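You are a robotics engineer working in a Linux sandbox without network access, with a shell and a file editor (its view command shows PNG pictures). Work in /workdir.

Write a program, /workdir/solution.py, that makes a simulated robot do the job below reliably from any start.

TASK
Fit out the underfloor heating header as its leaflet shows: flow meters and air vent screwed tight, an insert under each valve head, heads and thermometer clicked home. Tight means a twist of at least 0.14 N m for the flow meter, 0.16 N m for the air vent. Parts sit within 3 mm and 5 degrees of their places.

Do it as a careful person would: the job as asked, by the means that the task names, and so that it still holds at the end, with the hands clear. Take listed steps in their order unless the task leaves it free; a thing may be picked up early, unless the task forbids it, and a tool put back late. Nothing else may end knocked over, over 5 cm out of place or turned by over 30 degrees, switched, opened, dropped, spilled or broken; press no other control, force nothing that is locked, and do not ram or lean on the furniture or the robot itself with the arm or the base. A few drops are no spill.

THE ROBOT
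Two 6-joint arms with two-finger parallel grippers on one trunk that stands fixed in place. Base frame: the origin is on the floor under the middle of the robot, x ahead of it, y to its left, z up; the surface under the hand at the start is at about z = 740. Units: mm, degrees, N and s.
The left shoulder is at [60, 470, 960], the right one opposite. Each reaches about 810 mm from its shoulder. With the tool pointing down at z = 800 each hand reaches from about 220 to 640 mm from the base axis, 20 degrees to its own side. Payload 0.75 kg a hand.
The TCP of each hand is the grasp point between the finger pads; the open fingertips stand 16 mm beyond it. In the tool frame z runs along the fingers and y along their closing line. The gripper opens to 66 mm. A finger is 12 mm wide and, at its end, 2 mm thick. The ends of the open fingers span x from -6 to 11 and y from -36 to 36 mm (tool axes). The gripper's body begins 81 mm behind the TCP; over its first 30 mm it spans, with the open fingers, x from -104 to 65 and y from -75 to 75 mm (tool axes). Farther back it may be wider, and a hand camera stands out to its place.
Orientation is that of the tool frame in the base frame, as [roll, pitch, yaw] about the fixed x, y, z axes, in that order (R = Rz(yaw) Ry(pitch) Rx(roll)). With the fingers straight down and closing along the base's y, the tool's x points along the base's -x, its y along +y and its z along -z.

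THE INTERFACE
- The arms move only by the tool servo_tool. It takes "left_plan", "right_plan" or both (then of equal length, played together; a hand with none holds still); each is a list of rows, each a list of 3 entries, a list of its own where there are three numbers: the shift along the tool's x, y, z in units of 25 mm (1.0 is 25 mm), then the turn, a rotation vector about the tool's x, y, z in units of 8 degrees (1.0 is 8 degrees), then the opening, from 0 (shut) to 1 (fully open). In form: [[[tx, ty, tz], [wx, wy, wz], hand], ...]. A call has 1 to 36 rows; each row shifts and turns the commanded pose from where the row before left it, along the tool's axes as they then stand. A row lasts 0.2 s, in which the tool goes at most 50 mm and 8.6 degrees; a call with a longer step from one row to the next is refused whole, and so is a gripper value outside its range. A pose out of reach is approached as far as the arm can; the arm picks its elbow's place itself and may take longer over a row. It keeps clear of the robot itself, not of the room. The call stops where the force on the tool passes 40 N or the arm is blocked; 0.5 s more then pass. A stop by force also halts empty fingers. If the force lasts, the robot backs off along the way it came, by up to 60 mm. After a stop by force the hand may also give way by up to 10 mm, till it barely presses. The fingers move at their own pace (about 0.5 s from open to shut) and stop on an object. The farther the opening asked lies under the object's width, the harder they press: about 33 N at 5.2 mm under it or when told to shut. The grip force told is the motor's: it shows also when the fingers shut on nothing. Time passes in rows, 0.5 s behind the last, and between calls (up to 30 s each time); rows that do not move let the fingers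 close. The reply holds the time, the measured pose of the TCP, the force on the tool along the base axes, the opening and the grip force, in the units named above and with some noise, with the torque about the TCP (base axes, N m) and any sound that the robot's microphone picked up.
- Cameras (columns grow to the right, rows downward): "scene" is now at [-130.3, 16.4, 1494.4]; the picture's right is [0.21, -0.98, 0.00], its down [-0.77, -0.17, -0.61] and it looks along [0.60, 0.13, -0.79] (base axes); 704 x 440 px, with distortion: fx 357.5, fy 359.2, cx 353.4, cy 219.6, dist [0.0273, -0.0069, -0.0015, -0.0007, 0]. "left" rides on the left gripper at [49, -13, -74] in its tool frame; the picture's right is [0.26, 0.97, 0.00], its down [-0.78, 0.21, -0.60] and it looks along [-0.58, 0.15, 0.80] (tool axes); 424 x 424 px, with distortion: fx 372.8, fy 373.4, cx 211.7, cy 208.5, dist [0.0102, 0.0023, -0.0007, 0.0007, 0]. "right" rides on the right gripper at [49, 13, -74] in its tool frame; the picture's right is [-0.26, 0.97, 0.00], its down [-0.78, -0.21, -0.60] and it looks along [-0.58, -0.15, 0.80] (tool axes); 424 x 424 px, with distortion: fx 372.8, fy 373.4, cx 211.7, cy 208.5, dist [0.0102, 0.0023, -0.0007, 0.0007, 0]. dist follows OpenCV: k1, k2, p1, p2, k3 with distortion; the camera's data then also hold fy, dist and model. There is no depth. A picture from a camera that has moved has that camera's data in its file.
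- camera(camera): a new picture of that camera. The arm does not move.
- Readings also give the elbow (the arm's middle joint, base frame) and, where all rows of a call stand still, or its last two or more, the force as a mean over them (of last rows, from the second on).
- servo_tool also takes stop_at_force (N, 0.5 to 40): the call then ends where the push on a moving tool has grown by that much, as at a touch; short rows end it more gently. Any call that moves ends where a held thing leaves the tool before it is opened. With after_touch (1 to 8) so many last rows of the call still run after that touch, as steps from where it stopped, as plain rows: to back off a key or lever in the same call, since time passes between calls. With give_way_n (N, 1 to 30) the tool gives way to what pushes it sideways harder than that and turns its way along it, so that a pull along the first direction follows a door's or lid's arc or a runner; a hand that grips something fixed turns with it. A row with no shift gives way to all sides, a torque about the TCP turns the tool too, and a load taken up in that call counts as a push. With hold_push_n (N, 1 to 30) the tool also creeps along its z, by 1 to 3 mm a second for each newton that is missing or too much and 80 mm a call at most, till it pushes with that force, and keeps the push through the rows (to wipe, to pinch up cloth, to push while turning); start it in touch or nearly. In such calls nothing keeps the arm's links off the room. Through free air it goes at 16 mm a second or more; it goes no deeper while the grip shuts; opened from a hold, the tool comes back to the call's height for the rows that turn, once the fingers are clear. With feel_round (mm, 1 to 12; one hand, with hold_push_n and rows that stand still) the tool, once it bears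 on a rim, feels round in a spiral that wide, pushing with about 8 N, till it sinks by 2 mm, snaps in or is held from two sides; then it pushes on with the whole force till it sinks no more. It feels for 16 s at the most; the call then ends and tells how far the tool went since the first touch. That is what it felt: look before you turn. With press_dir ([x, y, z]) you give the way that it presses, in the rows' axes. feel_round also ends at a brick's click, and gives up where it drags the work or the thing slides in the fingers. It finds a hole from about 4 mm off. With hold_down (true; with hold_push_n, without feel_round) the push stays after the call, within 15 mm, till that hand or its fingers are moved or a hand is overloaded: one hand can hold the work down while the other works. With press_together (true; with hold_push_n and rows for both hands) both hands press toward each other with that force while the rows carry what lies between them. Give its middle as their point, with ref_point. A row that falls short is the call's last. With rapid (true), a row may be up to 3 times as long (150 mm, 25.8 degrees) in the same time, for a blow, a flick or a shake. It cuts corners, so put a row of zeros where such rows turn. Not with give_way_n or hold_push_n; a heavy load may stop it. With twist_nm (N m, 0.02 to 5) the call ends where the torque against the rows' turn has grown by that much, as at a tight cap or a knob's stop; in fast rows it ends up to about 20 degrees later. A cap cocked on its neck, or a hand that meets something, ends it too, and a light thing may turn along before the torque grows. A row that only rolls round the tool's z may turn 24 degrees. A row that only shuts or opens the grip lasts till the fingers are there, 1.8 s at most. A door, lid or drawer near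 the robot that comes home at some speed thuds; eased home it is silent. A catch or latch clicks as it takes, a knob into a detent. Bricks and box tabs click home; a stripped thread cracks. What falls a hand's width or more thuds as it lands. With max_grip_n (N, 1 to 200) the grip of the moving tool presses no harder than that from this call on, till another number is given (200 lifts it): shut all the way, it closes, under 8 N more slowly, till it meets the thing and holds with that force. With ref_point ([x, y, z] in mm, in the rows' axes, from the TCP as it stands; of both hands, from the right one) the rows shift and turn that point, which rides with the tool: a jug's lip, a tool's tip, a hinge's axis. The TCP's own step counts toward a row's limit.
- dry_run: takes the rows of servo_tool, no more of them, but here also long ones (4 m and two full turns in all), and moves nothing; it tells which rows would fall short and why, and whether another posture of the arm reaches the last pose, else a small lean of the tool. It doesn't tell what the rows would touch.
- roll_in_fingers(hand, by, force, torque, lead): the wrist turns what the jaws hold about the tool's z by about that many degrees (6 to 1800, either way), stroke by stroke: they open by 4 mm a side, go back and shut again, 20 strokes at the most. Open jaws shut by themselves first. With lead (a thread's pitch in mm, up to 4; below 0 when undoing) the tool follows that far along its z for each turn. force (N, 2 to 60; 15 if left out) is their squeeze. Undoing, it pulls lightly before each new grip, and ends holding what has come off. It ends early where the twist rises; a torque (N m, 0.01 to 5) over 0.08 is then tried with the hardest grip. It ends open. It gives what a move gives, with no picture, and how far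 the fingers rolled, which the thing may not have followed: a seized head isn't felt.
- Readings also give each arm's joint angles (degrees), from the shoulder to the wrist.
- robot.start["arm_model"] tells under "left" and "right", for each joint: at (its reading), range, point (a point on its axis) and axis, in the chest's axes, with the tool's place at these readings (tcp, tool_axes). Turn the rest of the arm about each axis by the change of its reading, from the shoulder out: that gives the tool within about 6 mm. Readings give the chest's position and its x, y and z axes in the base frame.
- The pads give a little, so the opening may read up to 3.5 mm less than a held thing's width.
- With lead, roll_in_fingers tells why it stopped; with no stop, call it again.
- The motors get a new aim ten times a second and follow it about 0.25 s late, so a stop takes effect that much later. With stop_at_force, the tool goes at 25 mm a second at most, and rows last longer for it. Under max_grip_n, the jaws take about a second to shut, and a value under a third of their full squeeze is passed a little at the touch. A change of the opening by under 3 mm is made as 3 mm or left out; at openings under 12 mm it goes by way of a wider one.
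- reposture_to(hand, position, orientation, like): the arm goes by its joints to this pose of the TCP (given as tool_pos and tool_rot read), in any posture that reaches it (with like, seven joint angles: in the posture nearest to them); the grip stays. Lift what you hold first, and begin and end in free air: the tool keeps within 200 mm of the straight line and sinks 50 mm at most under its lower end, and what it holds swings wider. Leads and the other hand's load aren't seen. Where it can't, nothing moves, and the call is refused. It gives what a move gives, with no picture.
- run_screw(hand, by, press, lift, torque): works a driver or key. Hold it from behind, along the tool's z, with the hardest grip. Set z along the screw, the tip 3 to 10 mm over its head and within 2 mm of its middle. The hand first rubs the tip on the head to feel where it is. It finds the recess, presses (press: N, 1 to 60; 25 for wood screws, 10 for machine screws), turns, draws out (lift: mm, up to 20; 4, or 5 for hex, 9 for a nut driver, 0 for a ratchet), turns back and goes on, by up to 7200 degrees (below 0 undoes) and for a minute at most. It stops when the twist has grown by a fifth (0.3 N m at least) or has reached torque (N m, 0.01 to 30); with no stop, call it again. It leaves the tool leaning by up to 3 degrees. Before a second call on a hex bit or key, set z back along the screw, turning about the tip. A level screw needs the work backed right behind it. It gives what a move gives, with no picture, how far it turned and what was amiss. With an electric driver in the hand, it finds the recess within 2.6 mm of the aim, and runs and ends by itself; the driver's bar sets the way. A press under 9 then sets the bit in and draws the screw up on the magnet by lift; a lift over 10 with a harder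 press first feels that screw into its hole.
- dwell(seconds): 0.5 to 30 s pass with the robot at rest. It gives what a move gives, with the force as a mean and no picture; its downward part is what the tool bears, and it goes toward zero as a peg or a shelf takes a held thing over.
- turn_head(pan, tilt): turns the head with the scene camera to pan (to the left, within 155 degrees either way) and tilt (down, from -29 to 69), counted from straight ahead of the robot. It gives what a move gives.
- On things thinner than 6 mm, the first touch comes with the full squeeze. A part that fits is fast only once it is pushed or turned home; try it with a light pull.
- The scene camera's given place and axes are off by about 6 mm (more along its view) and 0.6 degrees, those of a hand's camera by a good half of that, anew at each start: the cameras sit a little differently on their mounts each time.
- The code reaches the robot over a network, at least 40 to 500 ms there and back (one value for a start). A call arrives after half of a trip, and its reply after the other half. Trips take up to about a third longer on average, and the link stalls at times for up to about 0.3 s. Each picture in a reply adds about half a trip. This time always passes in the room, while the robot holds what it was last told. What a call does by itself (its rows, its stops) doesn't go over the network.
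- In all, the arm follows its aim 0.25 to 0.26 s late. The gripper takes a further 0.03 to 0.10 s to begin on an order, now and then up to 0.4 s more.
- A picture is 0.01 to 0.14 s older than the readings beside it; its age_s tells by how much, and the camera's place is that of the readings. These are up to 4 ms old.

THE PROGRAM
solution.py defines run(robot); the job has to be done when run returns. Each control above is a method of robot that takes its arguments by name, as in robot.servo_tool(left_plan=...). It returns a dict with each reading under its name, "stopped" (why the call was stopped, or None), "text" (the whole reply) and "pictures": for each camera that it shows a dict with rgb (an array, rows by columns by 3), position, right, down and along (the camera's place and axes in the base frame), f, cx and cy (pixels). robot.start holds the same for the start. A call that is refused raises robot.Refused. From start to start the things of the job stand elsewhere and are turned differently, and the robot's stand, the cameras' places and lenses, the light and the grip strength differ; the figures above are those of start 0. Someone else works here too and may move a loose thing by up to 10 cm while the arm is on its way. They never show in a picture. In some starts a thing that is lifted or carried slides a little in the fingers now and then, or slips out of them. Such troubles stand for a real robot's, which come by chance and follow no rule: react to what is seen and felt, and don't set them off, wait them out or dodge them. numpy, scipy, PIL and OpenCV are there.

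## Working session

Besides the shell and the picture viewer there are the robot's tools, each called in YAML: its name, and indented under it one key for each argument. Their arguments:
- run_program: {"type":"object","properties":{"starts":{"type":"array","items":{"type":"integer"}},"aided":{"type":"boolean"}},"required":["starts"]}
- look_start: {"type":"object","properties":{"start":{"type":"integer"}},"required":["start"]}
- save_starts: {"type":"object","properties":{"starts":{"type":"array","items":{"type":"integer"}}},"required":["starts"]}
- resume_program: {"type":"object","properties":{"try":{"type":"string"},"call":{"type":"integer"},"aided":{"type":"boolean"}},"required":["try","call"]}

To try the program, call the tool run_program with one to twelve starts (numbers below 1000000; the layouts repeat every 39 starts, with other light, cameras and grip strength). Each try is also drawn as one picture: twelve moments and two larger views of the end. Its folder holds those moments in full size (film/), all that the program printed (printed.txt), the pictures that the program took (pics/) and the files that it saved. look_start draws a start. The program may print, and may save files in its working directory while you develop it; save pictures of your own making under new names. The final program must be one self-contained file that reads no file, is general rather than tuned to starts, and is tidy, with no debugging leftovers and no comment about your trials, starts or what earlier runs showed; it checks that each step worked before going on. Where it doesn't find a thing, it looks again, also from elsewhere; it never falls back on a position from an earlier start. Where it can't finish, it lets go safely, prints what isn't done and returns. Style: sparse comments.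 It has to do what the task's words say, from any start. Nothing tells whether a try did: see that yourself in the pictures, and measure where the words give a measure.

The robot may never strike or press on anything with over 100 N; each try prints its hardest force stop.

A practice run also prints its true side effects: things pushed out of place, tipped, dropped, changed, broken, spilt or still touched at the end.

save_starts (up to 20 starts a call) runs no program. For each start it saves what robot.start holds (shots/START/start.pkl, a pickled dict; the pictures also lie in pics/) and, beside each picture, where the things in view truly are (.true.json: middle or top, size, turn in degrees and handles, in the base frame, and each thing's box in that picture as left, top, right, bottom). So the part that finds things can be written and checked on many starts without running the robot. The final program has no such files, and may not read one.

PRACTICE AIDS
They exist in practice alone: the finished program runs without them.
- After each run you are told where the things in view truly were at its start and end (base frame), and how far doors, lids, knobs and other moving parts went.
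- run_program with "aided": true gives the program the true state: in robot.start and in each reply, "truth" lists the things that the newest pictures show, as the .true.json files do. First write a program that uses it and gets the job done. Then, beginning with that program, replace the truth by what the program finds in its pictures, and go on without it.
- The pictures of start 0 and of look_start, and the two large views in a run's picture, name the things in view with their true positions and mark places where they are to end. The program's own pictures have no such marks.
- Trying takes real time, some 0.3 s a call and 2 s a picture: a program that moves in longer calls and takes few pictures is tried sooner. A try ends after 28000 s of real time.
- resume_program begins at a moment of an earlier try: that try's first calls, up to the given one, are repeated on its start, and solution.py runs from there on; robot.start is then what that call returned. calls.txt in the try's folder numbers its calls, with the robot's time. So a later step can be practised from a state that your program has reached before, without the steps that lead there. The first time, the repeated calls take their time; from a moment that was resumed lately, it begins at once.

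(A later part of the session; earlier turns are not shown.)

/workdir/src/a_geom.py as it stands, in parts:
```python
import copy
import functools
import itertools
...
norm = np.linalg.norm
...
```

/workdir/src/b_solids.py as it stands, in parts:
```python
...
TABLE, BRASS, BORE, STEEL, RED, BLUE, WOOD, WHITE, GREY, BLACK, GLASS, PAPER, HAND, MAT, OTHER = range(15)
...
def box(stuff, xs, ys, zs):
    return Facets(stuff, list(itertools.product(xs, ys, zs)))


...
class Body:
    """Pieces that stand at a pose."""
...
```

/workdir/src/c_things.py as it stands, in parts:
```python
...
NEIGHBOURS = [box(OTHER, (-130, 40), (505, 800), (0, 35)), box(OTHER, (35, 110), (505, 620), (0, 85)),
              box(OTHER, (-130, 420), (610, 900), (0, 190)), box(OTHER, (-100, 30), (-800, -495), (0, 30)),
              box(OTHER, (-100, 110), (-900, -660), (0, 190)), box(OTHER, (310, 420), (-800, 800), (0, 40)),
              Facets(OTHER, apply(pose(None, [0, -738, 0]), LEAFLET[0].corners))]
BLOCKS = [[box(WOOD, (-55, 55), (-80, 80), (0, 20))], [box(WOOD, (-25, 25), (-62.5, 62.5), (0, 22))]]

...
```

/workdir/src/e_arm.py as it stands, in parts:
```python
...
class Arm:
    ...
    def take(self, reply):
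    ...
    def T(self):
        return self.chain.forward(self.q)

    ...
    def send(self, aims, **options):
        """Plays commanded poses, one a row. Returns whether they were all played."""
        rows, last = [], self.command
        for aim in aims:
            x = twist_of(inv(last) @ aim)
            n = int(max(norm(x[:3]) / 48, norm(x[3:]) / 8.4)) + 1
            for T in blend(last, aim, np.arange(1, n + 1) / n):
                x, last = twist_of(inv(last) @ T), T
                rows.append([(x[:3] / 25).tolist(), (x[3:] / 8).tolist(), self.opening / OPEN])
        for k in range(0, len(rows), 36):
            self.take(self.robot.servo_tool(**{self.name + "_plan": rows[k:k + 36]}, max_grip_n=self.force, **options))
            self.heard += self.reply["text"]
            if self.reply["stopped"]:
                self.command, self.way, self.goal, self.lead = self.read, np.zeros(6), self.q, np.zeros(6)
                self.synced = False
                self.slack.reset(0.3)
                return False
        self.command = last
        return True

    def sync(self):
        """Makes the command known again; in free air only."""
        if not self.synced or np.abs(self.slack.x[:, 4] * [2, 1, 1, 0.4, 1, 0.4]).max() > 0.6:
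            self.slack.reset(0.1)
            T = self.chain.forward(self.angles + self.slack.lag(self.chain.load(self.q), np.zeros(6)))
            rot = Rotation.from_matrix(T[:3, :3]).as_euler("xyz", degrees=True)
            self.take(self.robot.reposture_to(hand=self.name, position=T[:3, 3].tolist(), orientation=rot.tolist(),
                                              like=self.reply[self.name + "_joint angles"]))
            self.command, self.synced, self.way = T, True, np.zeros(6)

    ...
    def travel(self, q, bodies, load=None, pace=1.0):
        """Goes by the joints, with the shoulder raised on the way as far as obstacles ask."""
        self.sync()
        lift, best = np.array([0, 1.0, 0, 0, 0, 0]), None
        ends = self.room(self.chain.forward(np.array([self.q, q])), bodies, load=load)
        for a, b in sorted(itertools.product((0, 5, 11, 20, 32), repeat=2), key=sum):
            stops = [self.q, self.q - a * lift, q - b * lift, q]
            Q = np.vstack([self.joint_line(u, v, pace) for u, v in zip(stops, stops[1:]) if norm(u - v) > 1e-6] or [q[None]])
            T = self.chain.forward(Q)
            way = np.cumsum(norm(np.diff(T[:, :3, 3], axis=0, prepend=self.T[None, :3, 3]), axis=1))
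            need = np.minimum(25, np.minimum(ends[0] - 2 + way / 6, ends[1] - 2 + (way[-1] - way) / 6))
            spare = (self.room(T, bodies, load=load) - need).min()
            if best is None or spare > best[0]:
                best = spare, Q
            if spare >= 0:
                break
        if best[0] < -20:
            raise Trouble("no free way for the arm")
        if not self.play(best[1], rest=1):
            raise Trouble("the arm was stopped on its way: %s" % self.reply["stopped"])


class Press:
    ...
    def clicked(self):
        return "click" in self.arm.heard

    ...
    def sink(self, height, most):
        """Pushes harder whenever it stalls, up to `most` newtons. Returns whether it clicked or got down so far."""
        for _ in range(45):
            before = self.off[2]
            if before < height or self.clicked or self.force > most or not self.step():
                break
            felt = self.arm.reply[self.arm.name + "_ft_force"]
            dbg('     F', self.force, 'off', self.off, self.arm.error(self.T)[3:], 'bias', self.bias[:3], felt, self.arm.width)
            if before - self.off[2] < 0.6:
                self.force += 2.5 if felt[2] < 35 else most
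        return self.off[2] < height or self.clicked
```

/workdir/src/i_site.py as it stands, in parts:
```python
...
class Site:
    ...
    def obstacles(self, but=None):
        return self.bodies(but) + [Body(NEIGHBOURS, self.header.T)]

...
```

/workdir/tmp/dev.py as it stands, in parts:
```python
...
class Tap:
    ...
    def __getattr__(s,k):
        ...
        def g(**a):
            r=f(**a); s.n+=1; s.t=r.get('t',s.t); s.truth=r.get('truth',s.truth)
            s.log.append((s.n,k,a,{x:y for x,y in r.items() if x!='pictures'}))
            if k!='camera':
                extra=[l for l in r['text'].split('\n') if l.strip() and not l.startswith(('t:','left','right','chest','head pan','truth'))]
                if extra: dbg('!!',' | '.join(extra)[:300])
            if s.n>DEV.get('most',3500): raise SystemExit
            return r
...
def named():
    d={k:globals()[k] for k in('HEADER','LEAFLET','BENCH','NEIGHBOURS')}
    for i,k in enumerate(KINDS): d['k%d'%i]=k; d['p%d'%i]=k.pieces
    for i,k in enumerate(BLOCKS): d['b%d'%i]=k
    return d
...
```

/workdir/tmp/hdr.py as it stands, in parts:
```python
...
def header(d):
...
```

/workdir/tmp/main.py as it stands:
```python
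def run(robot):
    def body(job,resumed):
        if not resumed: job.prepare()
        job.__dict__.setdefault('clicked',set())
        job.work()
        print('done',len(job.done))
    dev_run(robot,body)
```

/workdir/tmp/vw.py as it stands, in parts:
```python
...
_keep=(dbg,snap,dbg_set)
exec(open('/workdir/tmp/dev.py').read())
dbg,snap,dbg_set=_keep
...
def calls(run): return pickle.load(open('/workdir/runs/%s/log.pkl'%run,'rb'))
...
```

```bash
cd /workdir && export OMP_NUM_THREADS=1 OPENBLAS_NUM_THREADS=1; python3 - <<'EOF'
import re
def sub(f,a,b,n=1):
    s=open(f).read(); assert a in s,(f,a); open(f,'w').write(s.replace(a,b) if n==0 else s.replace(a,b,n))
sub('src/e_arm.py','''            self.heard += self.reply["text"]
            if self.reply["stopped"]:''','''            self.heard += str(self.reply.get("heard"))
            if self.reply["stopped"] or "out of reach" in self.reply["text"]:''')
sub('src/e_arm.py','''            self.take(self.robot.reposture_to(hand=self.name, position=T[:3, 3].tolist(), orientation=rot.tolist(),
                                              like=self.reply[self.name + "_joint angles"]))
            self.command, self.synced, self.way = T, True, np.zeros(6)''','''            with contextlib.suppress(self.robot.Refused):
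                self.take(self.robot.reposture_to(hand=self.name, position=T[:3, 3].tolist(), orientation=rot.tolist(),
                                                  like=self.reply[self.name + "_joint angles"]))
                self.command, self.synced, self.way = T, True, np.zeros(6)''')
sub('src/a_geom.py','import copy\n','import contextlib\nimport copy\n')
sub('src/e_arm.py','''"the arm was stopped on its way: %s" % self.reply["stopped"]''','''"the arm was stopped on its way"''')
sub('src/e_arm.py','''return "click" in self.arm.heard''','''return "snap" in self.arm.heard or "click" in self.arm.heard''')
sub('src/e_arm.py','''2.5 if felt[2] < 35 else most''','''2.5 if norm(felt) < 35 else most''')
sub('src/c_things.py','''BLOCKS =''','''STAND = [box(OTHER, (0, 193), (-700, 700), (600, 843))]
BLOCKS =''')
sub('src/i_site.py','''[Body(NEIGHBOURS, self.header.T)]''','''[Body(NEIGHBOURS, self.header.T), Body(STAND)]''')
sub('tmp/dev.py',"('t:','left','right','chest','head pan','truth'))]","('t:','left_','right_','left joints','right joints','chest','head pan','truth','stops so far'))]")
sub('tmp/dev.py',"'NEIGHBOURS')","'NEIGHBOURS','STAND')")
EOF
echo '{"try":"021_start0","call":940}' > tmp/resume.json; python3 build.py tmp/dev.py tmp/main.py; python3 - <<'EOF'
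exec(open('/workdir/tmp/vw.py').read())
import collections
print(collections.Counter((type(r.get('heard')),str(r.get('heard'))) for n,k,a,r in calls('021_start0')+calls('016_start0')))
EOF
```

```text
Counter({(<class 'NoneType'>, 'None'): 1192, (<class 'str'>, 'snap'): 1})
```

resume_program:
  try: "021_start0"
  call: 940

```text
start 0: the program ran to its end; ended at 2724 s after 250 calls; force stops 2, the hardest at 40 N; side effects: none; picture: runs/023_start0/film.png
truly, at the start (base frame, mm): valve insert middle [618.0, 460.0, 758.0], turned -131.0 degrees; valve insert middle [414.0, 86.0, 758.0], turned 119.0 degrees; valve insert middle [377.0, 31.0, 758.0], turned -17.0 degrees; flow meter middle [363.0, 222.0, 753.0], turned -13.0 degrees; valve head middle [462.0, -134.0, 760.0], turned 82.0 degrees; flow meter middle [368.0, 329.0, 753.0], turned -38.0 degrees; valve head middle [329.0, 136.0, 760.0], turned -174.0 degrees; flow meter middle [364.0, 422.0, 753.0], turned -91.0 degrees; valve head middle [338.0, -113.0, 760.0], turned 18.0 degrees; air vent middle [583.0, -107.0, 756.0], turned -100.0 degrees; thermometer middle [373.0, -292.0, 755.0], turned 123.0 degrees; drilled block middle [477.0, 338.0, 750.0], turned -90.0 degrees; drilled block middle [557.0, -186.0, 751.0], turned -90.0 degrees; leaflet middle [721.0, 70.0, 873.0], turned -90.0 degrees
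truly, at the end (base frame, mm): flow meter middle [549.0, 155.0, 844.0], turned 120.0 degrees; valve head middle [465.0, 155.0, 837.0], turned -132.0 degrees; flow meter middle [549.0, 100.0, 844.0], turned 103.0 degrees; valve head middle [465.0, 45.0, 837.0], turned -103.0 degrees; flow meter middle [549.0, 45.0, 844.0], turned 112.0 degrees; valve head middle [465.0, 100.0, 837.0], turned 117.0 degrees; air vent middle [549.0, -25.0, 844.0], turned -112.0 degrees; thermometer middle [465.0, -25.0, 821.0], turned -93.0 degrees; red tray middle [462.0, -480.0, 752.0], turned -90.0 degrees; drilled block middle [477.0, 338.0, 750.0], turned -90.0 degrees; small flush button middle [402.0, 590.0, 752.0], turned -90.0 degrees; large flush button middle [477.0, 590.0, 752.0], turned -90.0 degrees; button bezel middle [397.0, 701.0, 746.0], turned -90.0 degrees; drilled block middle [554.0, -187.0, 751.0], turned -90.0 degrees; green push rod middle [567.0, 642.0, 781.0], turned -90.0 degrees; black bridge middle [482.0, 695.0, 748.0], turned -90.0 degrees
done 11
```

```bash
cd /workdir && export OMP_NUM_THREADS=1 OPENBLAS_NUM_THREADS=1; cut -c1-200 runs/023_start0/log.txt | grep -v nudged
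```

```text
940 == valve head 1
940 @ begin t 0 cpu 2.41
940  pick right [337.7 -112.6 760.3] slant -90 cost 4.63 4.00 open 14.00 False False
945   follow valve head -0.46 0.88 1.00 [-0.8 -0.7 -0.3]
945   new valve head 0.94 [376.4 -151.8 760.9] [-1.0 0.0 0.0]
945 survey 3 1.00
953   follow thermometer 0.77 -0.84 1.00 [-1.9 2.0 1.3]
953   follow valve head 0.86 -0.93 1.00 [0.6 -0.9 -0.1]
953  pick right [377.0 -152.7 760.8] slant 59 cost 1.34 0.21 open 14.00 True False
956   follow valve head 0.95 -0.94 1.00 [0.2 0.1 -0.0]
956  pick right [377.3 -152.6 760.8] slant 59 cost 0.74 0.21 open 14.00 True True
960   close 0.96 [-0.0 0.3 -0.3] 0.22
962   at grip [-0.1 -0.6 0.7 -0.1 -0.2 -0.2]
964   shut 38.70 31.20
966     in hand 0.69 slid [-0.2 0.3 0.9 0.0 0.1 0.0] slant 59.27 w 38.70
966   seat cost 0.44 0.00
966 @ held t 2270.50 cpu 14.70
968     in hand 0.70 slid [0.1 -0.0 -0.0 -0.1 0.1 -0.0] slant 59.34 w 38.70
970     in hand 0.74 slid [0.0 0.0 -0.0 0.0 0.0 0.0] slant 59.38 w 38.60
970     header 0.45 [0.4 0.3 -0.8 -0.1 0.0 0.0]
970    over 26 [-1.4 2.5 20.5 0.2 0.6 0.4]
972     in hand 0.74 slid [-0.0 -0.0 -0.0 0.0 0.0 -0.0] slant 59.42 w 38.60
972     header 0.45 [0.7 0.5 -0.8 -0.1 0.0 0.0]
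972    over 16 [1.2 0.9 18.8 -0.2 -0.4 0.3]
976      F 0.00 off [-0.0 0.0 -1.1] [-0.1 0.0 0.2] bias [0.3 -0.2 0.0] [1.4 3.3 3.4] 38.60
977      F 0.00 off [-0.0 0.1 -1.3] [-0.4 -0.1 0.3] bias [0.3 -0.2 0.0] [1.8 0.7 5.8] 38.60
978      F 2.50 off [-0.5 -0.2 -4.0] [-0.3 -0.1 0.0] bias [0.3 -0.2 0.0] [-4.5 -4.4 7.2] 38.60
979      F 2.50 off [-0.5 -0.4 -4.7] [-0.4 -0.3 0.1] bias [0.4 -0.2 0.0] [-6.4 -7.2 10.5] 38.60
980     in hand 0.74 slid [0.4 0.2 0.1 -0.1 2.4 0.0] slant 61.85 w 38.60
980    set [-0.7 0.5 -4.8 0.2 2.0 -0.1]
981      F 2.50 off [-0.4 -0.3 -4.9] [-0.5 -0.2 0.1] bias [0.4 -0.2 0.0] [-0.4 -1.6 8.6] 38.60
982      F 5.00 off [-0.4 -0.3 -5.8] [-0.4 -0.4 0.1] bias [0.4 -0.2 0.0] [-3.0 -2.7 9.1] 38.60
983      F 5.00 off [-0.4 -0.4 -5.9] [-0.4 -0.3 0.2] bias [0.4 -0.2 0.0] [0.1 0.1 9.8] 38.60
984      F 7.50 off [-0.3 -0.6 -6.8] [-0.1 -0.7 0.2] bias [0.4 -0.1 0.0] [-5.9 -4.3 12.4] 38.60
985      F 7.50 off [-0.3 -0.2 -7.2] [-0.4 -0.2 0.1] bias [0.4 -0.0 0.0] [-1.6 -4.0 13.5] 38.60
986      F 10.00 off [-0.5 -0.4 -7.3] [-0.2 -0.2 0.0] bias [0.4 -0.0 0.0] [-1.1 -3.0 14.2] 38.60
990     header 0.46 [0.2 0.3 -0.7 -0.2 -0.1 0.1]
990    stands 0.69 [0.6 0.2 4.7 1.3 0.8 -104.1]
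990 @ placed t 2311.20 cpu 15.59
990   press right slant 56.00
993     header 0.35 [0.5 0.1 -0.8 -0.1 -0.1 0.1]
993    stands 0.67 [0.4 0.3 4.9 1.6 1.1 -104.2]
998      F 0.00 off [-0.6 0.4 6.7] [0.1 0.0 0.4] bias [0.1 0.2 0.0] [-3.2 -3.4 4.5] 23.70
999      F 0.00 off [-0.1 0.9 5.8] [-0.2 -0.0 0.5] bias [0.3 0.2 0.0] [-4.2 -5.8 6.2] 23.70
1000      F 0.00 off [2.0 0.5 5.9] [-0.5 0.2 0.6] bias [0.3 -0.1 0.0] [-7.6 -6.9 7.3] 23.70
1001      F 2.50 off [-0.6 -0.0 5.7] [0.1 0.1 0.2] bias [-0.7 -0.1 0.0] [14.0 14.4 -4.7] 23.70
1002      F 5.00 off [-0.6 0.5 5.7] [0.1 0.5 0.1] bias [-0.6 -0.1 0.0] [11.4 9.9 -2.1] 23.70
1003      F 7.50 off [-2.1 0.4 5.7] [0.2 0.0 -0.1] bias [-0.4 -0.2 0.0] [6.8 6.4 -0.5] 23.70
1004      F 10.00 off [0.5 0.7 5.6] [-0.0 0.2 -0.2] bias [0.6 -0.2 0.0] [-9.7 -8.9 14.3] 23.70
1005      F 12.50 off [1.0 0.2 4.7] [-0.0 0.1 -0.0] bias [0.5 -0.4 0.0] [11.5 13.0 16.1] 23.70
1006      F 12.50 off [1.0 0.2 4.6] [-0.0 0.0 0.1] bias [0.2 -0.4 0.0] [10.9 10.3 17.5] 23.70
1007 !! heard: snap
1007      F 15.00 off [0.5 -0.7 1.7] [0.3 0.1 -0.0] bias [-0.2 -0.4 0.0] [5.2 4.5 18.3] 23.70
1013     header 0.33 [0.7 0.2 -1.0 0.0 -0.0 0.1]
1013    stands 0.62 [0.6 0.3 1.1 -0.9 -0.7 -104.3]
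1013 == valve head 2
1013 @ begin t 2351.90 cpu 16.62
1013  pick left [332.3 136.4 758.7] slant -90 cost 4.65 4.01 open 14.00 False False
1017   follow valve head 0.95 -0.91 1.00 [0.3 -1.1 1.0]
1017  pick left [332.6 135.3 759.7] slant -90 cost 4.03 4.01 open 14.00 False True
1021   close 0.92 [-0.2 0.1 0.1] 0.12
1024   at grip [-0.4 0.8 -0.7 0.1 -0.1 -0.2]
1026   shut 38.90 32.10
1028     in hand 0.60 slid [-0.0 -0.1 0.5 -0.2 -0.3 0.0] slant -90.21 w 38.90
1028   seat cost inf 0.01
1028   put [359.0 32.2 759.3] 90.00
1031     in hand 0.62 slid [-0.0 -0.0 -0.0 -0.0 0.0 0.0] slant -90.16 w 38.90
1033   down [-0.8 1.9 -0.6 -0.4 -0.3 0.1] [2.1 0.6 0.9]
1037   follow valve head 0.96 -0.83 1.00 [-3.1 -0.2 -0.1]
1037  pick right [358.2 32.3 760.0] slant 41 cost 1.02 0.04 open 14.00 True False
1041   follow valve head 0.94 -0.92 1.00 [0.3 0.7 -0.0]
1041  pick right [358.5 33.0 759.9] slant 41 cost 0.42 0.04 open 14.00 True True
1045   close 0.84 [0.0 0.4 -0.4] 0.33
1047   at grip [-0.9 -0.6 -0.3 -0.4 -0.1 0.4]
1049   shut 38.90 31.40
1051     in hand 0.65 slid [-0.3 0.3 0.8 -0.3 1.0 0.0] slant 41.62 w 38.90
1051   seat cost 0.07 0.01
1051 @ held t 2470.50 cpu 46.42
1053     in hand 0.72 slid [-0.1 -0.0 0.0 -0.1 -0.3 -0.0] slant 41.30 w 38.90
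1055     in hand 0.73 slid [-0.0 0.0 0.0 0.1 -0.1 0.0] slant 41.22 w 38.90
1055     header 0.35 [0.4 -0.1 -0.8 -0.2 -0.0 0.1]
1055    over 26 [-0.9 1.3 24.0 0.2 0.1 -0.2]
1057     in hand 0.70 slid [0.0 -0.0 -0.0 0.1 0.1 -0.0] slant 41.31 w 38.90
1057     header 0.36 [-0.2 -0.3 -0.6 -0.2 -0.1 -0.1]
1057    over 16 [-1.3 0.5 11.2 0.5 0.6 0.1]
1061      F 0.00 off [-1.9 1.1 0.0] [0.1 -0.3 -0.8] bias [0.0 0.0 0.0] [4.2 3.3 5.6] 38.90
1062      F 0.00 off [-0.8 0.2 -1.5] [0.0 -0.2 -0.4] bias [0.9 -0.4 0.0] [2.9 2.6 6.2] 38.90
1063      F 0.00 off [0.0 -0.4 -1.9] [-0.1 -0.2 -0.2] bias [1.1 -0.4 0.0] [2.6 2.9 6.3] 38.90
1064      F 2.50 off [-0.1 -0.3 -3.2] [-0.3 -0.2 -0.0] bias [1.1 -0.4 0.0] [-1.4 -1.8 5.9] 38.90
1065      F 2.50 off [-0.1 -0.3 -3.3] [-0.3 -0.2 -0.0] bias [1.1 -0.4 0.0] [-0.8 -0.8 7.5] 38.90
1066      F 5.00 off [-0.3 -0.6 -4.6] [-0.3 -0.2 -0.1] bias [1.1 -0.4 0.0] [-1.9 -2.0 9.7] 38.90
1067     in hand 0.71 slid [-0.1 0.0 0.0 -0.1 -0.2 0.0] slant 41.15 w 38.90
1067    set [-0.2 0.1 -5.1 0.1 -0.4 0.0]
1068      F 5.00 off [-0.3 -0.6 -5.0] [-0.4 -0.2 0.1] bias [1.1 -0.4 0.0] [4.3 4.1 10.5] 38.90
1069      F 7.50 off [-0.3 -0.3 -5.5] [-0.1 0.0 -0.0] bias [1.1 -0.3 0.0] [-7.9 -8.0 10.8] 38.90
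1070      F 10.00 off [-0.3 -0.3 -5.9] [-0.1 0.1 -0.2] bias [1.1 -0.3 0.0] [-1.4 0.0 15.3] 38.90
1074     header 0.34 [0.1 0.1 -0.9 -0.2 -0.0 0.0]
1074    stands 0.64 [0.6 0.5 6.2 -1.1 -0.4 -107.8]
1074 @ placed t 2508.80 cpu 47.54
1074   press right slant 38.00
1077     header 0.34 [0.1 0.0 -0.8 -0.2 -0.0 -0.0]
1077    stands 0.64 [0.5 0.4 6.2 -1.0 -0.3 -107.8]
1082      F 0.00 off [0.9 -0.4 9.6] [0.1 0.0 0.1] bias [0.0 0.0 0.0] [2.3 2.5 4.9] 24.00
1083      F 0.00 off [1.3 -0.5 8.2] [-0.0 0.0 0.2] bias [-0.3 0.0 0.0] [2.4 3.2 5.4] 24.00
1084      F 0.00 off [0.0 0.4 6.4] [-0.1 0.2 -0.1] bias [-0.9 0.1 0.0] [4.6 3.7 5.9] 24.00
1085      F 0.00 off [0.7 1.5 5.9] [-0.5 0.4 0.1] bias [-0.9 0.1 0.0] [9.4 8.8 8.5] 24.00
1086      F 2.50 off [0.8 2.2 5.7] [-0.8 0.6 0.0] bias [-1.1 -0.6 0.0] [8.4 7.8 8.5] 24.00
1087      F 5.00 off [-0.4 -0.0 4.9] [-0.4 0.2 0.0] bias [-1.3 -1.7 0.0] [2.5 3.2 10.2] 24.00
1088      F 5.00 off [-0.4 -0.1 4.9] [-0.4 0.2 0.0] bias [-1.3 -1.7 0.0] [6.5 7.9 12.0] 24.00
1089      F 7.50 off [-0.2 -0.0 4.7] [-0.4 0.4 0.1] bias [-1.3 -1.7 0.0] [6.2 8.0 13.7] 24.00
1090      F 10.00 off [-0.3 -0.4 4.6] [-0.4 0.3 0.2] bias [-1.3 -1.7 0.0] [8.3 9.2 16.5] 24.00
1091      F 12.50 off [-0.4 -1.6 4.2] [-0.3 0.1 0.1] bias [-1.3 -1.7 0.0] [4.5 4.3 17.8] 24.00
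1092      F 15.00 off [-0.4 -1.8 3.8] [-0.1 0.1 -0.0] bias [-1.3 -0.9 0.0] [-9.0 -12.4 17.1] 24.00
1093      F 17.50 off [-0.8 -0.9 3.3] [0.1 0.4 -0.4] bias [-1.3 -0.1 0.0] [-9.1 -12.1 18.1] 24.00
1094 !! heard: snap
1094      F 20.00 off [-0.6 -1.4 1.6] [0.3 0.4 -0.3] bias [-1.0 0.2 0.0] [-11.2 -14.5 21.1] 24.00
1100     header 0.32 [0.1 -0.2 -0.7 -0.2 -0.1 -0.0]
1100    stands 0.67 [0.3 0.0 1.6 -2.9 -1.4 -107.8]
1100   press right slant 32.00
1103     header 0.37 [-0.0 -0.5 -0.2 -0.1 -0.0 0.0]
1103    stands 0.65 [0.2 -0.4 1.2 -2.8 -0.9 -107.8]
1108      F 0.00 off [-1.1 -0.5 1.5] [0.2 -0.1 0.2] bias [-0.3 0.5 0.0] [-7.9 -13.8 2.2] 23.70
1109      F 0.00 off [-0.8 1.6 1.4] [-0.1 -0.1 0.0] bias [0.1 0.6 0.0] [-7.3 -10.3 5.2] 23.70
1110      F 2.50 off [-0.6 1.7 1.4] [-0.1 0.0 -0.1] bias [0.4 -0.2 0.0] [13.5 22.2 -1.1] 23.70
1111      F 5.00 off [-0.6 1.3 1.3] [-0.2 0.1 0.1] bias [0.5 -1.0 0.0] [13.1 23.1 0.2] 23.70
1112      F 7.50 off [-1.2 -0.1 1.3] [-0.4 -0.0 0.1] bias [0.6 -1.5 0.0] [14.0 24.7 2.5] 23.80
1113      F 10.00 off [-0.5 -2.8 1.3] [0.1 -0.6 0.3] bias [1.1 -1.5 0.0] [-10.6 -15.1 -3.3] 23.70
1114      F 12.50 off [1.2 -1.1 0.2] [0.3 -0.1 0.3] bias [1.2 -0.1 0.0] [-14.2 -21.8 15.3] 23.50
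1115      F 12.50 off [1.2 -1.0 0.2] [0.3 -0.1 0.3] bias [0.7 0.4 0.0] [-6.5 -10.3 16.7] 23.50
1116      F 15.00 off [1.1 -1.1 0.1] [0.5 -0.1 0.3] bias [0.3 0.8 0.0] [1.0 1.1 21.0] 23.50
1117      F 17.50 off [1.1 -1.1 0.1] [0.5 -0.1 0.3] bias [-0.2 1.2 0.0] [-0.3 -2.1 22.2] 23.50
1118      F 20.00 off [1.1 -1.1 0.1] [0.5 -0.1 0.3] bias [-0.6 1.6 0.0] [0.2 -0.4 23.8] 23.50
1119      F 22.50 off [0.8 -1.2 -0.0] [0.6 0.0 0.5] bias [-1.1 2.0 0.0] [-3.3 -10.1 24.1] 23.70
1120 !! stopped in row 3 (right hand): the force on the tool passed its limit at 40 N (the readings are from after the stop); the commanded pose is now the measured one
1126     header 0.37 [-0.2 -0.2 -0.3 -0.2 -0.0 -0.0]
1126    stands 0.65 [0.4 -0.1 0.5 -0.4 0.5 -107.8]
1126 == thermometer 0
1126 @ begin t 2601.20 cpu 50.26
1126  pick right [372.7 -292.9 763.2] slant 20 cost 0.69 0.02 open 14.00 True False
1130   follow thermometer 0.82 -0.81 1.00 [-0.2 -1.0 -2.4]
1130  pick right [372.5 -294.0 760.8] slant 20 cost 0.11 0.02 open 14.00 True True
1134   close 0.78 [0.0 -0.0 0.6] 0.28
1136   at grip [0.4 0.3 0.3 0.0 0.1 0.0]
1138   shut 38.10 32.60
1140     in hand 0.72 slid [-0.6 -0.2 1.0 0.0 -0.2 0.5] slant 19.87 w 38.10
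1140   seat cost 0.03 0.01
1140 @ held t 2630.30 cpu 54.44
1142     in hand 0.72 slid [-0.1 0.1 -0.0 0.0 0.3 4.0] slant 20.14 w 38.10
1144     in hand 0.70 slid [0.0 -0.1 -0.0 0.0 -0.0 -3.7] slant 20.09 w 38.10
1144     header 0.35 [-0.4 -0.5 0.2 -0.2 -0.0 -0.1]
1144    over 26 [-0.8 -1.2 26.1 -0.0 0.0 -3.2]
1146     in hand 0.66 slid [0.0 0.1 -0.0 0.1 -0.1 2.6] slant 20.02 w 38.10
1146     header 0.33 [-0.3 -0.2 0.1 -0.2 -0.0 -0.1]
1146    over 12 [0.9 1.0 8.2 -0.1 -0.1 2.3]
1149      F 0.00 off [-0.6 -0.1 -0.5] [0.4 0.1 0.9] bias [0.0 0.0 0.0] [-2.5 -3.8 3.6] 38.10
1150      F 0.00 off [1.0 0.5 -2.1] [0.2 0.4 0.7] bias [0.2 0.0 0.0] [-1.7 -0.4 5.0] 38.10
1151      F 0.00 off [1.5 1.0 -3.5] [0.0 0.5 0.8] bias [-0.2 -0.0 0.0] [1.8 3.4 5.5] 38.10
1152      F 0.00 off [1.3 1.3 -4.1] [-0.3 0.2 0.2] bias [-0.9 -0.4 0.0] [4.5 5.3 5.8] 38.10
1153     in hand 0.69 slid [-0.0 -0.0 -0.0 0.1 -0.4 -1.5] slant 19.63 w 38.10
1153    set [-1.4 -1.6 -4.1 -0.7 0.5 -1.8]
1154      F 0.00 off [1.0 1.5 -4.9] [-0.4 0.4 0.2] bias [-1.4 -1.0 0.0] [19.1 22.6 -6.4] 38.10
1155      F 0.00 off [1.0 1.4 -4.5] [-0.5 0.5 0.2] bias [-1.8 -1.6 0.0] [19.5 23.3 -5.7] 38.10
1156      F 2.50 off [0.4 0.3 -4.0] [-0.6 0.7 0.1] bias [-2.1 -2.2 0.0] [14.6 17.3 -5.8] 38.10
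1157      F 5.00 off [0.2 -0.5 -5.7] [0.2 0.1 0.3] bias [-2.1 -2.2 0.0] [-9.8 -10.8 7.3] 38.10
1158      F 5.00 off [0.3 -0.4 -5.7] [0.1 0.1 0.3] bias [-2.1 -2.1 0.0] [-2.9 -2.2 8.5] 38.10
1159      F 7.50 off [0.5 -0.3 -7.1] [0.0 0.2 0.3] bias [-2.1 -2.1 0.0] [-11.9 -13.9 7.3] 38.10
1160      F 7.50 off [0.4 -0.1 -8.7] [-0.1 0.3 0.3] bias [-2.2 -2.1 0.0] [11.5 15.0 13.4] 38.10
1161      F 7.50 off [0.6 -0.0 -9.7] [-0.2 0.4 0.4] bias [-2.2 -2.1 0.0] [13.3 16.2 12.4] 38.10
1162      F 7.50 off [0.7 -0.0 -9.8] [-0.2 0.4 0.4] bias [-2.3 -2.1 0.0] [11.8 13.9 12.6] 38.10
1163      F 10.00 off [0.6 0.1 -10.0] [-0.3 0.5 0.3] bias [-2.5 -2.1 0.0] [10.6 12.1 14.1] 38.10
1167     header 0.33 [-0.3 -0.2 -0.1 -0.2 0.0 -0.1]
1167    stands 0.50 [-0.6 -0.9 5.7 -4.3 3.1 -1.2]
1167 @ placed t 2678.60 cpu 55.94
1167   press right slant 20.00
1170     header 0.38 [-0.4 -0.2 0.2 -0.2 0.0 -0.1]
1170    stands 0.54 [-0.7 -0.9 5.6 -4.6 2.9 -1.0]
1175      F 0.00 off [-0.7 0.4 8.9] [0.1 -0.1 0.1] bias [0.4 0.0 0.0] [-1.6 -1.0 5.0] 20.00
1176      F 0.00 off [-0.1 0.9 6.6] [-0.0 0.0 0.1] bias [0.6 0.0 0.0] [-1.5 -2.2 6.4] 20.20
1177      F 0.00 off [0.5 2.0 6.5] [-0.3 0.2 0.1] bias [0.6 -0.3 0.0] [2.3 4.1 6.2] 20.20
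1178      F 2.50 off [0.0 0.3 5.9] [-0.3 -0.0 0.2] bias [0.5 -1.3 0.0] [14.8 19.7 -1.4] 20.20
1179      F 5.00 off [-0.2 -0.5 5.9] [-0.5 0.1 0.4] bias [0.5 -1.3 0.0] [9.2 11.7 -1.5] 20.20
1180      F 7.50 off [-0.1 -0.9 5.8] [-0.3 0.1 0.3] bias [0.5 -1.2 0.0] [6.3 9.2 0.5] 20.20
1181      F 10.00 off [-0.3 -2.2 6.9] [0.1 -0.2 0.2] bias [0.5 -0.9 0.0] [-12.0 -13.0 -2.0] 20.00
1182      F 12.50 off [2.3 0.1 4.2] [-0.1 0.3 0.2] bias [0.5 0.2 0.0] [-5.9 -6.8 15.2] 20.20
1183 !! heard: snap
1183      F 12.50 off [1.7 -1.0 0.5] [-0.1 0.3 0.3] bias [-0.7 0.2 0.0] [9.0 7.9 16.8] 20.20
1189     header 0.40 [-0.4 -0.4 0.2 -0.2 0.0 -0.2]
1189    stands 0.53 [-0.7 -0.9 -0.4 -1.0 0.8 -1.0]
1190 END t 2723.50 cpu 57.15
```

View /workdir/runs/023_start0/film.png

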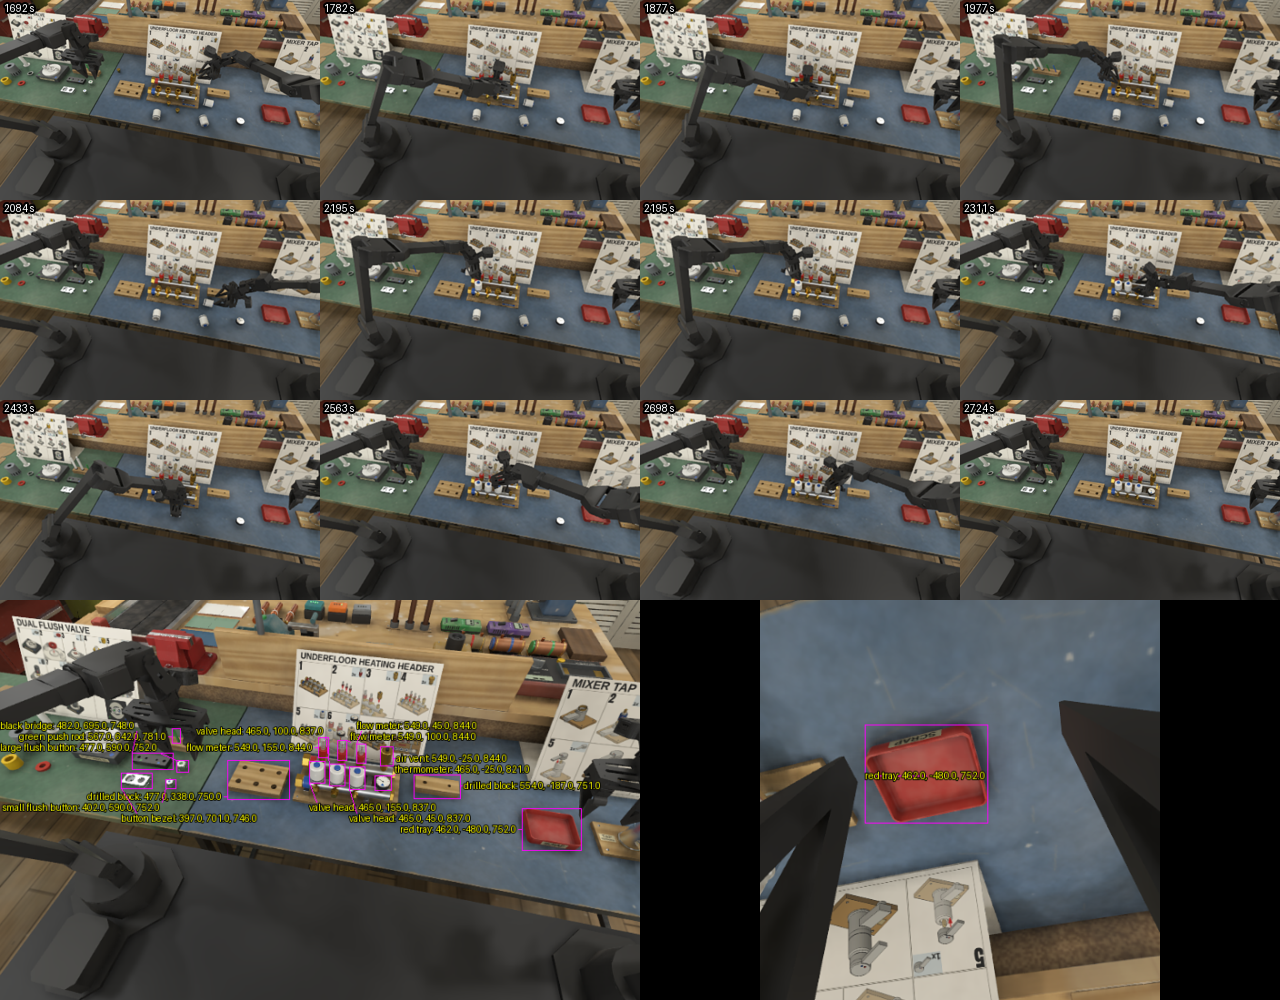

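```bash
cd /workdir && export OMP_NUM_THREADS=1 OPENBLAS_NUM_THREADS=1; cat tmp/crop.py; cat tmp/dims.py; cat tmp/d4.py; python3 tmp/crop.py 023_start0 1134 1142 1146 1167 1170 1189 r=36 s=500 c=3
```

```text
exec(open('/workdir/tmp/vw.py').read())
def crop(v,P,r=70,s=4,bodies=(),others=(),text=''):
    uv=v.project(P).round().astype(int); x0,y0=np.clip(uv-r,0,424-2*r)
    im=canvas(v,s)
    for b in bodies:
        o=Outline(v,b,[x for x in list(bodies)+list(others) if x is not b],2.0); dots(im,o.uv,s,np.where(o.plain[:,None],(255,0,255),(0,255,0)))
    im=im[y0*s:(y0+2*r)*s,x0*s:(x0+2*r)*s][::-1,::-1].copy()
    cv2.putText(im,text,(3,16),0,.55,(255,255,0),1); return im
if sys.argv[0].endswith('crop.py'):
    a=sys.argv; opt=dict(x.split('=') for x in a[2:] if '=' in x); S=snaps(a[1]); ims=[]
    for n in [int(x) for x in a[2:] if '=' not in x]:
        _,tag,views,bodies,others=[x for x in S if x[0]==n][-1]; v=revive(a[1],views[0]); b=bodies[0]
        P=apply(b.T,b.kind.length*float(opt.get('z',.4))*EZ); r=int(opt.get('r',75)); s=int(opt.get('s',3))
        if opt.get('raw','1')=='1': ims.append(crop(v,P,r,s,text=str(n)))
        if opt.get('ov','1')=='1': ims.append(crop(v,P,r,s,bodies,others,'%d %s'%(n,tag)))
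    sheet(ims,int(opt.get('c',4)))
exec(open('/workdir/tmp/crop.py').read()); exec(open('/workdir/tmp/ba.py').read())
RUN='016_start0'; S=snaps(RUN)
def items(kind,groups):
    views,poses=[],[]
    for g in groups:
        for k,n in enumerate(g):
            _,tag,vs,bodies,others=[x for x in S if x[0]==n and x[1] in('hand','close','measure')][-1]
            v=revive(RUN,vs[0]); b=bodies[0]; assert b.kind is kind
            if k==0: poses.append(b.T.copy()); v0=v
            D=v0.T@inv(v.T)   # same pose in the camera
            v=v.moved(D@v.T,[Body(c.pieces,D@c.T) for c in v.cover])
            views.append((v,len(poses)-1,[Body(o.pieces,D@o.T) for o in list(bodies[1:])+list(others)]))
    return views,poses
def insert(d):
    g=type('G',(),d)
    return lathe(0,[(BRASS,g.c0,g.ds-2*g.c0,g.ds),(BRASS,g.h1-g.c0,g.ds),(BRASS,g.c1,g.dc-2*g.c1,g.dc),(BRASS,g.h2-g.h1-g.c1-g.c2,g.dc),(BRASS,g.c2,g.dc,g.dc-2*g.c2),(STEEL,g.L-g.h2,g.dp)])+[Round(BLACK,g.b0,g.b1,g.ds+g.db)]
def vent(d):
    g=type('G',(),d)
    return [Vague(BRASS,g.h1,g.h2,g.dn)]+lathe(0,[(BRASS,g.c0,g.ds-2*g.c0,g.ds),(BRASS,g.h1-g.c0,g.ds)])+lathe(g.h2,[(BRASS,g.c1,g.dc-2*g.c1,g.dc),(BRASS,g.h3-g.h2-g.c1-g.c2,g.dc),(BRASS,g.c2,g.dc,g.dc-2*g.c2),(BLACK,g.L-g.h3-g.c3,g.dp),(BLACK,g.c3,g.dp,g.dp-2*g.c3)])
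def showfit(make,d,it,ks,r=90,s=3,c=3,z=15):
    views,poses=it
    sheet([crop(views[k][0],apply(poses[views[k][1]],z*EZ),r,s,[Body(make(d),poses[views[k][1]])],views[k][2],str(views[k][0].call)) for k in ks],c)
def meter(d):
    g=type('G',(),d)
    return lathe(0,[(BRASS,g.c0,g.ds-2*g.c0,g.ds),(BRASS,g.h1-g.c0,g.ds),(RED,g.c1,g.dc-2*g.c1,g.dc),(RED,g.h2-g.h1-g.c1-g.c2,g.dc),(RED,g.c2,g.dc,g.dc-2*g.c2),(GLASS,g.L-g.h2-g.c3,g.dp),(GLASS,g.c3,g.dp,g.dp-2*g.c3)])+[Round(BLACK,z-g.t,z+g.t,g.dp+.2) for z in g.r0+g.dr*np.arange(5)]
def head(d):
    g=type('G',(),d)
    return [Round(WHITE,-g.h1,0,g.dc,at=pose(about(EX,180)),bore=(g.di,.1,GREY)),Round(GREY,g.b0,g.b1,g.dc+.2)]+lathe(g.h1,[(WHITE,g.c2,g.dc,g.dt),(BLUE,g.L-g.h1-g.c2-g.c3,g.dp),(BLUE,g.c3,g.dp,g.dp-2*g.c3)])
exec(open('/workdir/tmp/dims.py').read())
def hdr(d):
    g=type('G',(),d)
    pieces = [box(WOOD, (-85.2, 85.2), (-149.9, 149.9), (0, 12)),
              box(RED, (-2.5, 10.5), (-5, 65), (12, 12.4)), box(BLUE, (-80.5, -69.4), (-130, -60), (12, 12.4)),
              box(STEEL, (-66, 66), (105, 121), (12, 33.8)), box(STEEL, (-66, 66), (-68, -52), (12, 33.8))]
    for x, band, mouths in ((FLOW_X, RED, [(g.o1,g.i1,g.c1,g.z1)] * 3 + [(g.o2,g.i2,g.c2,g.z2)]),
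                            (RETURN_X, BLUE, [(g.o3,g.i3,g.c3,g.z3)] * 3 + [(g.o4,g.i4,g.c4,g.z4)])):
        bar = along([x, 0, g.zb], EY)
        pieces += [Round(STEEL, -121.8, 124.8, g.db, at=bar), Round(band, 104, 123, g.db+.4, at=bar),
                   nut(BRASS, 124.8, 145.9, 41.1, bar), nut(BRASS, -131.7, -121.8, 35.6, bar)]
        for y, (outer, inner,c,z) in zip(LOOPS_Y + (END_Y,), mouths):
            pieces.append(Round(BRASS, 53, z-g.co, outer, at=pose(None, [x, y, 0]),bore=(inner+2*(c-g.co),c-g.co,BORE)))
            pieces[-1].mouth=[(z-c,inner/2+1e-3),(z-c,inner/2)]
            pieces.append(Round(BRASS, z-g.co, z, outer,outer-2*g.co, at=pose(None, [x, y, 0]), bore=(inner, c, BORE)))
        for y in LOOPS_Y:
            outlet = along([x, y, g.zb], np.sign(x) * EX)
            pieces += [nut(BRASS, 14.6, 23.9, 23.6, outlet), Round(BRASS, 23.9, 36, 17, at=outlet)]
    return pieces + [Round(BRASS, g.r0, g.r1, g.dr, at=pose(None, [RETURN_X, y, 0])) for y in LOOPS_Y]
views,poses=[],[]
ov=[x for x in S if x[1]=='over']
for n,tag,vs,bodies,others in ov:
    if n in (84,86,89,206,208,211,340,342,345,486,488,491,682,684,742,744,747,780,782,785):
        poses.append(bodies[1].T.copy()); views.append((revive(RUN,vs[0]),len(poses)-1,[bodies[0]]+list(others)))
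for n,tag,vs,bodies,others in S:
    if tag=='measure' and n in (99,188,323,518,662,760):
        poses.append(bodies[1].T.copy()); views.append((revive(RUN,vs[0]),len(poses)-1,[bodies[0]]+list(others)))
    if tag=='update' and len(vs)>3:
        for v in vs:
            if v.inside(v.project(others[0].T[:3,3]),0):
                poses.append(others[0].T.copy()); views.append((revive(RUN,v),len(poses)-1,list(bodies)+list(others[1:])))
print(len(views))
d=dict(o1=24,i1=14,c1=1.2,z1=81,o2=22,i2=10.2,c2=1.2,z2=81,o3=28,i3=16.2,c3=1.2,z3=81,o4=18,i4=8.6,c4=1.2,z4=81,co=1,zb=45,db=34,r0=60.7,r1=69.2,dr=36)
it=views,poses
d=bundle(hdr,d,it,set(),[(4,2,100)],pose_prior=[1,1,1,30,30,30])
d=bundle(hdr,d,it,set(d)-{'co'},[(3,1.5,100),(3,1.2,100),(3,1,100)],pose_prior=[1,1,1,30,30,30])
print(np.mean([p[:3,3] for p in poses],0))
ims=[]
for k,P in ((0,(42,-25)),(2,(42,-25)),(9,(42,-95)),(17,(-42,85)),(14,(-42,-25)),(len(views)-1,(-42,-25))):
    v,pi,oth=views[k]; ims.append(crop(v,apply(poses[pi],np.r_[P,76]),70,4,[Body(hdr(d),poses[pi])],oth,str(v.call)))
sheet(ims,3)Traceback (most recent call last):
  File "/workdir/tmp/crop.py", line 14, in <module>
    if opt.get('raw','1')=='1': ims.append(crop(v,P,r,s,text=str(n)))
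                                           ~~~~^^^^^^^^^^^^^^^^^^^^^
  File "/workdir/tmp/crop.py", line 4, in crop
    im=canvas(v,s)
  File "<string>", line 8, in canvas
cv2.error: OpenCV(4.12.0) /io/opencv/modules/core/src/alloc.cpp:73: error: (-4:Insufficient memory) Failed to allocate 134832000000 bytes in function 'OutOfMemoryError'
```

```bash
cd /workdir && export OMP_NUM_THREADS=1 OPENBLAS_NUM_THREADS=1; cat tmp/ba.py; python3 tmp/crop.py 023_start0 1134 1142 1146 1153 1167 1170 1189 1140 r=115 s=2 c=4 z=0.7 ov=0
```

```text
def bundle(make,d,items,free,sched,prior=.02,pose_prior=[1e-2]*6,keep=None):
    views,poses=items
    d=dict(d); keys=[k for k in d if k in free]; P0=[p.copy() for p in poses]
    for reach,width,cam in sched:
        rec=[]; cache={}
        for vi,(v,pi,others) in enumerate(views):
            arg=getattr(v,'arg',())
            if arg not in cache:
                base=make(d,*arg); alt=[make({**d,k:d[k]+1e-3},*arg) for k in keys]
                cache[arg]=base,alt,[[type(a)==type(b) and (np.array_equal(a.corners,b.corners) if isinstance(a,Facets) else (np.array_equal(a.z,b.z) and np.array_equal(a.r,b.r) and np.array_equal(a.at,b.at) and a.mouth==b.mouth)) for a,b in zip(base,A)] for A in alt]
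            base,alt,same=cache[arg]
            B=Body(base,poses[pi]); o=Outline(v,B,others); 
            if keep: k=keep(o)
            o.search(reach); eye=apply(inv(B.T),v.eye); M=inv(v.T)@B.T
            if keep: o.strength*=k[:,None]
            steps=[4.0*max(norm(eye-p.middle),40)/v.f[0] for p in base]; Pb=[p.edges(eye,s)[0] for p,s in zip(base,steps)]
            J=[]
            for A,sm in zip(alt,same):
                Q=[]
                for p,s,b,e in zip(A,steps,Pb,sm):
                    q=b if e else p.edges(eye,s)[0]; Q.append(q if q.shape==b.shape and (not len(q) or np.abs(q-b).max()<.01) else b)
                J.append(o.offsets(apply(M,np.vstack(Q)[o.index]))/1e-3)
            Jp=[o.offsets(apply(M@twist(e*1e-3),o.P))/1e-3 for e in np.eye(6)]
            rec.append((o,np.array(J).T.reshape(len(o.P),len(keys)),np.array(Jp).T,pi))
        nk=len(keys); n=nk+6*len(poses)+6*len(views); x=np.zeros(n)
        x0=np.r_[[0]*nk,np.concatenate([twist_of(inv(a)@b) for a,b in zip(P0,poses)]),[0]*6*len(views)]
        for it in range(12):
            w_=width*(1-it/16); H=np.zeros((n,n)); g=np.zeros(n); tot=0;cnt=0
            for vi,(o,J,Jp,pi) in enumerate(rec):
                ix=np.r_[:nk,nk+6*pi:nk+6*pi+6,nk+6*len(poses)+6*vi:nk+6*len(poses)+6*vi+6]; A=np.hstack([J,Jp,Jp])
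                gap,w=o.pull(A@x[ix],w_); H[np.ix_(ix,ix)]+=A.T@(A*w[:,None]); g[ix]+=A.T@(w*gap); tot+=w.sum();cnt+=len(w)
            pr=np.r_[[prior]*nk,list(pose_prior)*len(poses),list(np.broadcast_to(cam,6))*len(views)]
            x+=np.linalg.solve(H+np.diag(pr),g-pr*(x+x0))
        for k,e in zip(keys,x): d[k]+=e
        for i in range(len(poses)): poses[i]=poses[i]@twist(x[nk+6*i:nk+6*i+6])
        for vi,(v,pi,_) in enumerate(views):
            D=poses[pi]@twist(x[nk+6*len(poses)+6*vi:][:6])@inv(poses[pi]); v.T=inv(D)@v.T
            for c in v.cover: c.T=inv(D)@c.T
        print('score',round(tot/cnt,3),end='; ',flush=True)
    sd=np.sqrt(np.diag(np.linalg.inv(H+np.diag(pr))))[:nk]
    print('\n'+', '.join(f'{k}={d[k]:.2f}'+(f'(?{s:.1f})' if s>.3 else '') for k,s in zip(keys,sd)))
    return d
def rd(r,h): return pose(Rotation.from_euler('xyz',r[h+'_tool_rot'],degrees=True).as_matrix(),r[h+'_tool_pos'])
```

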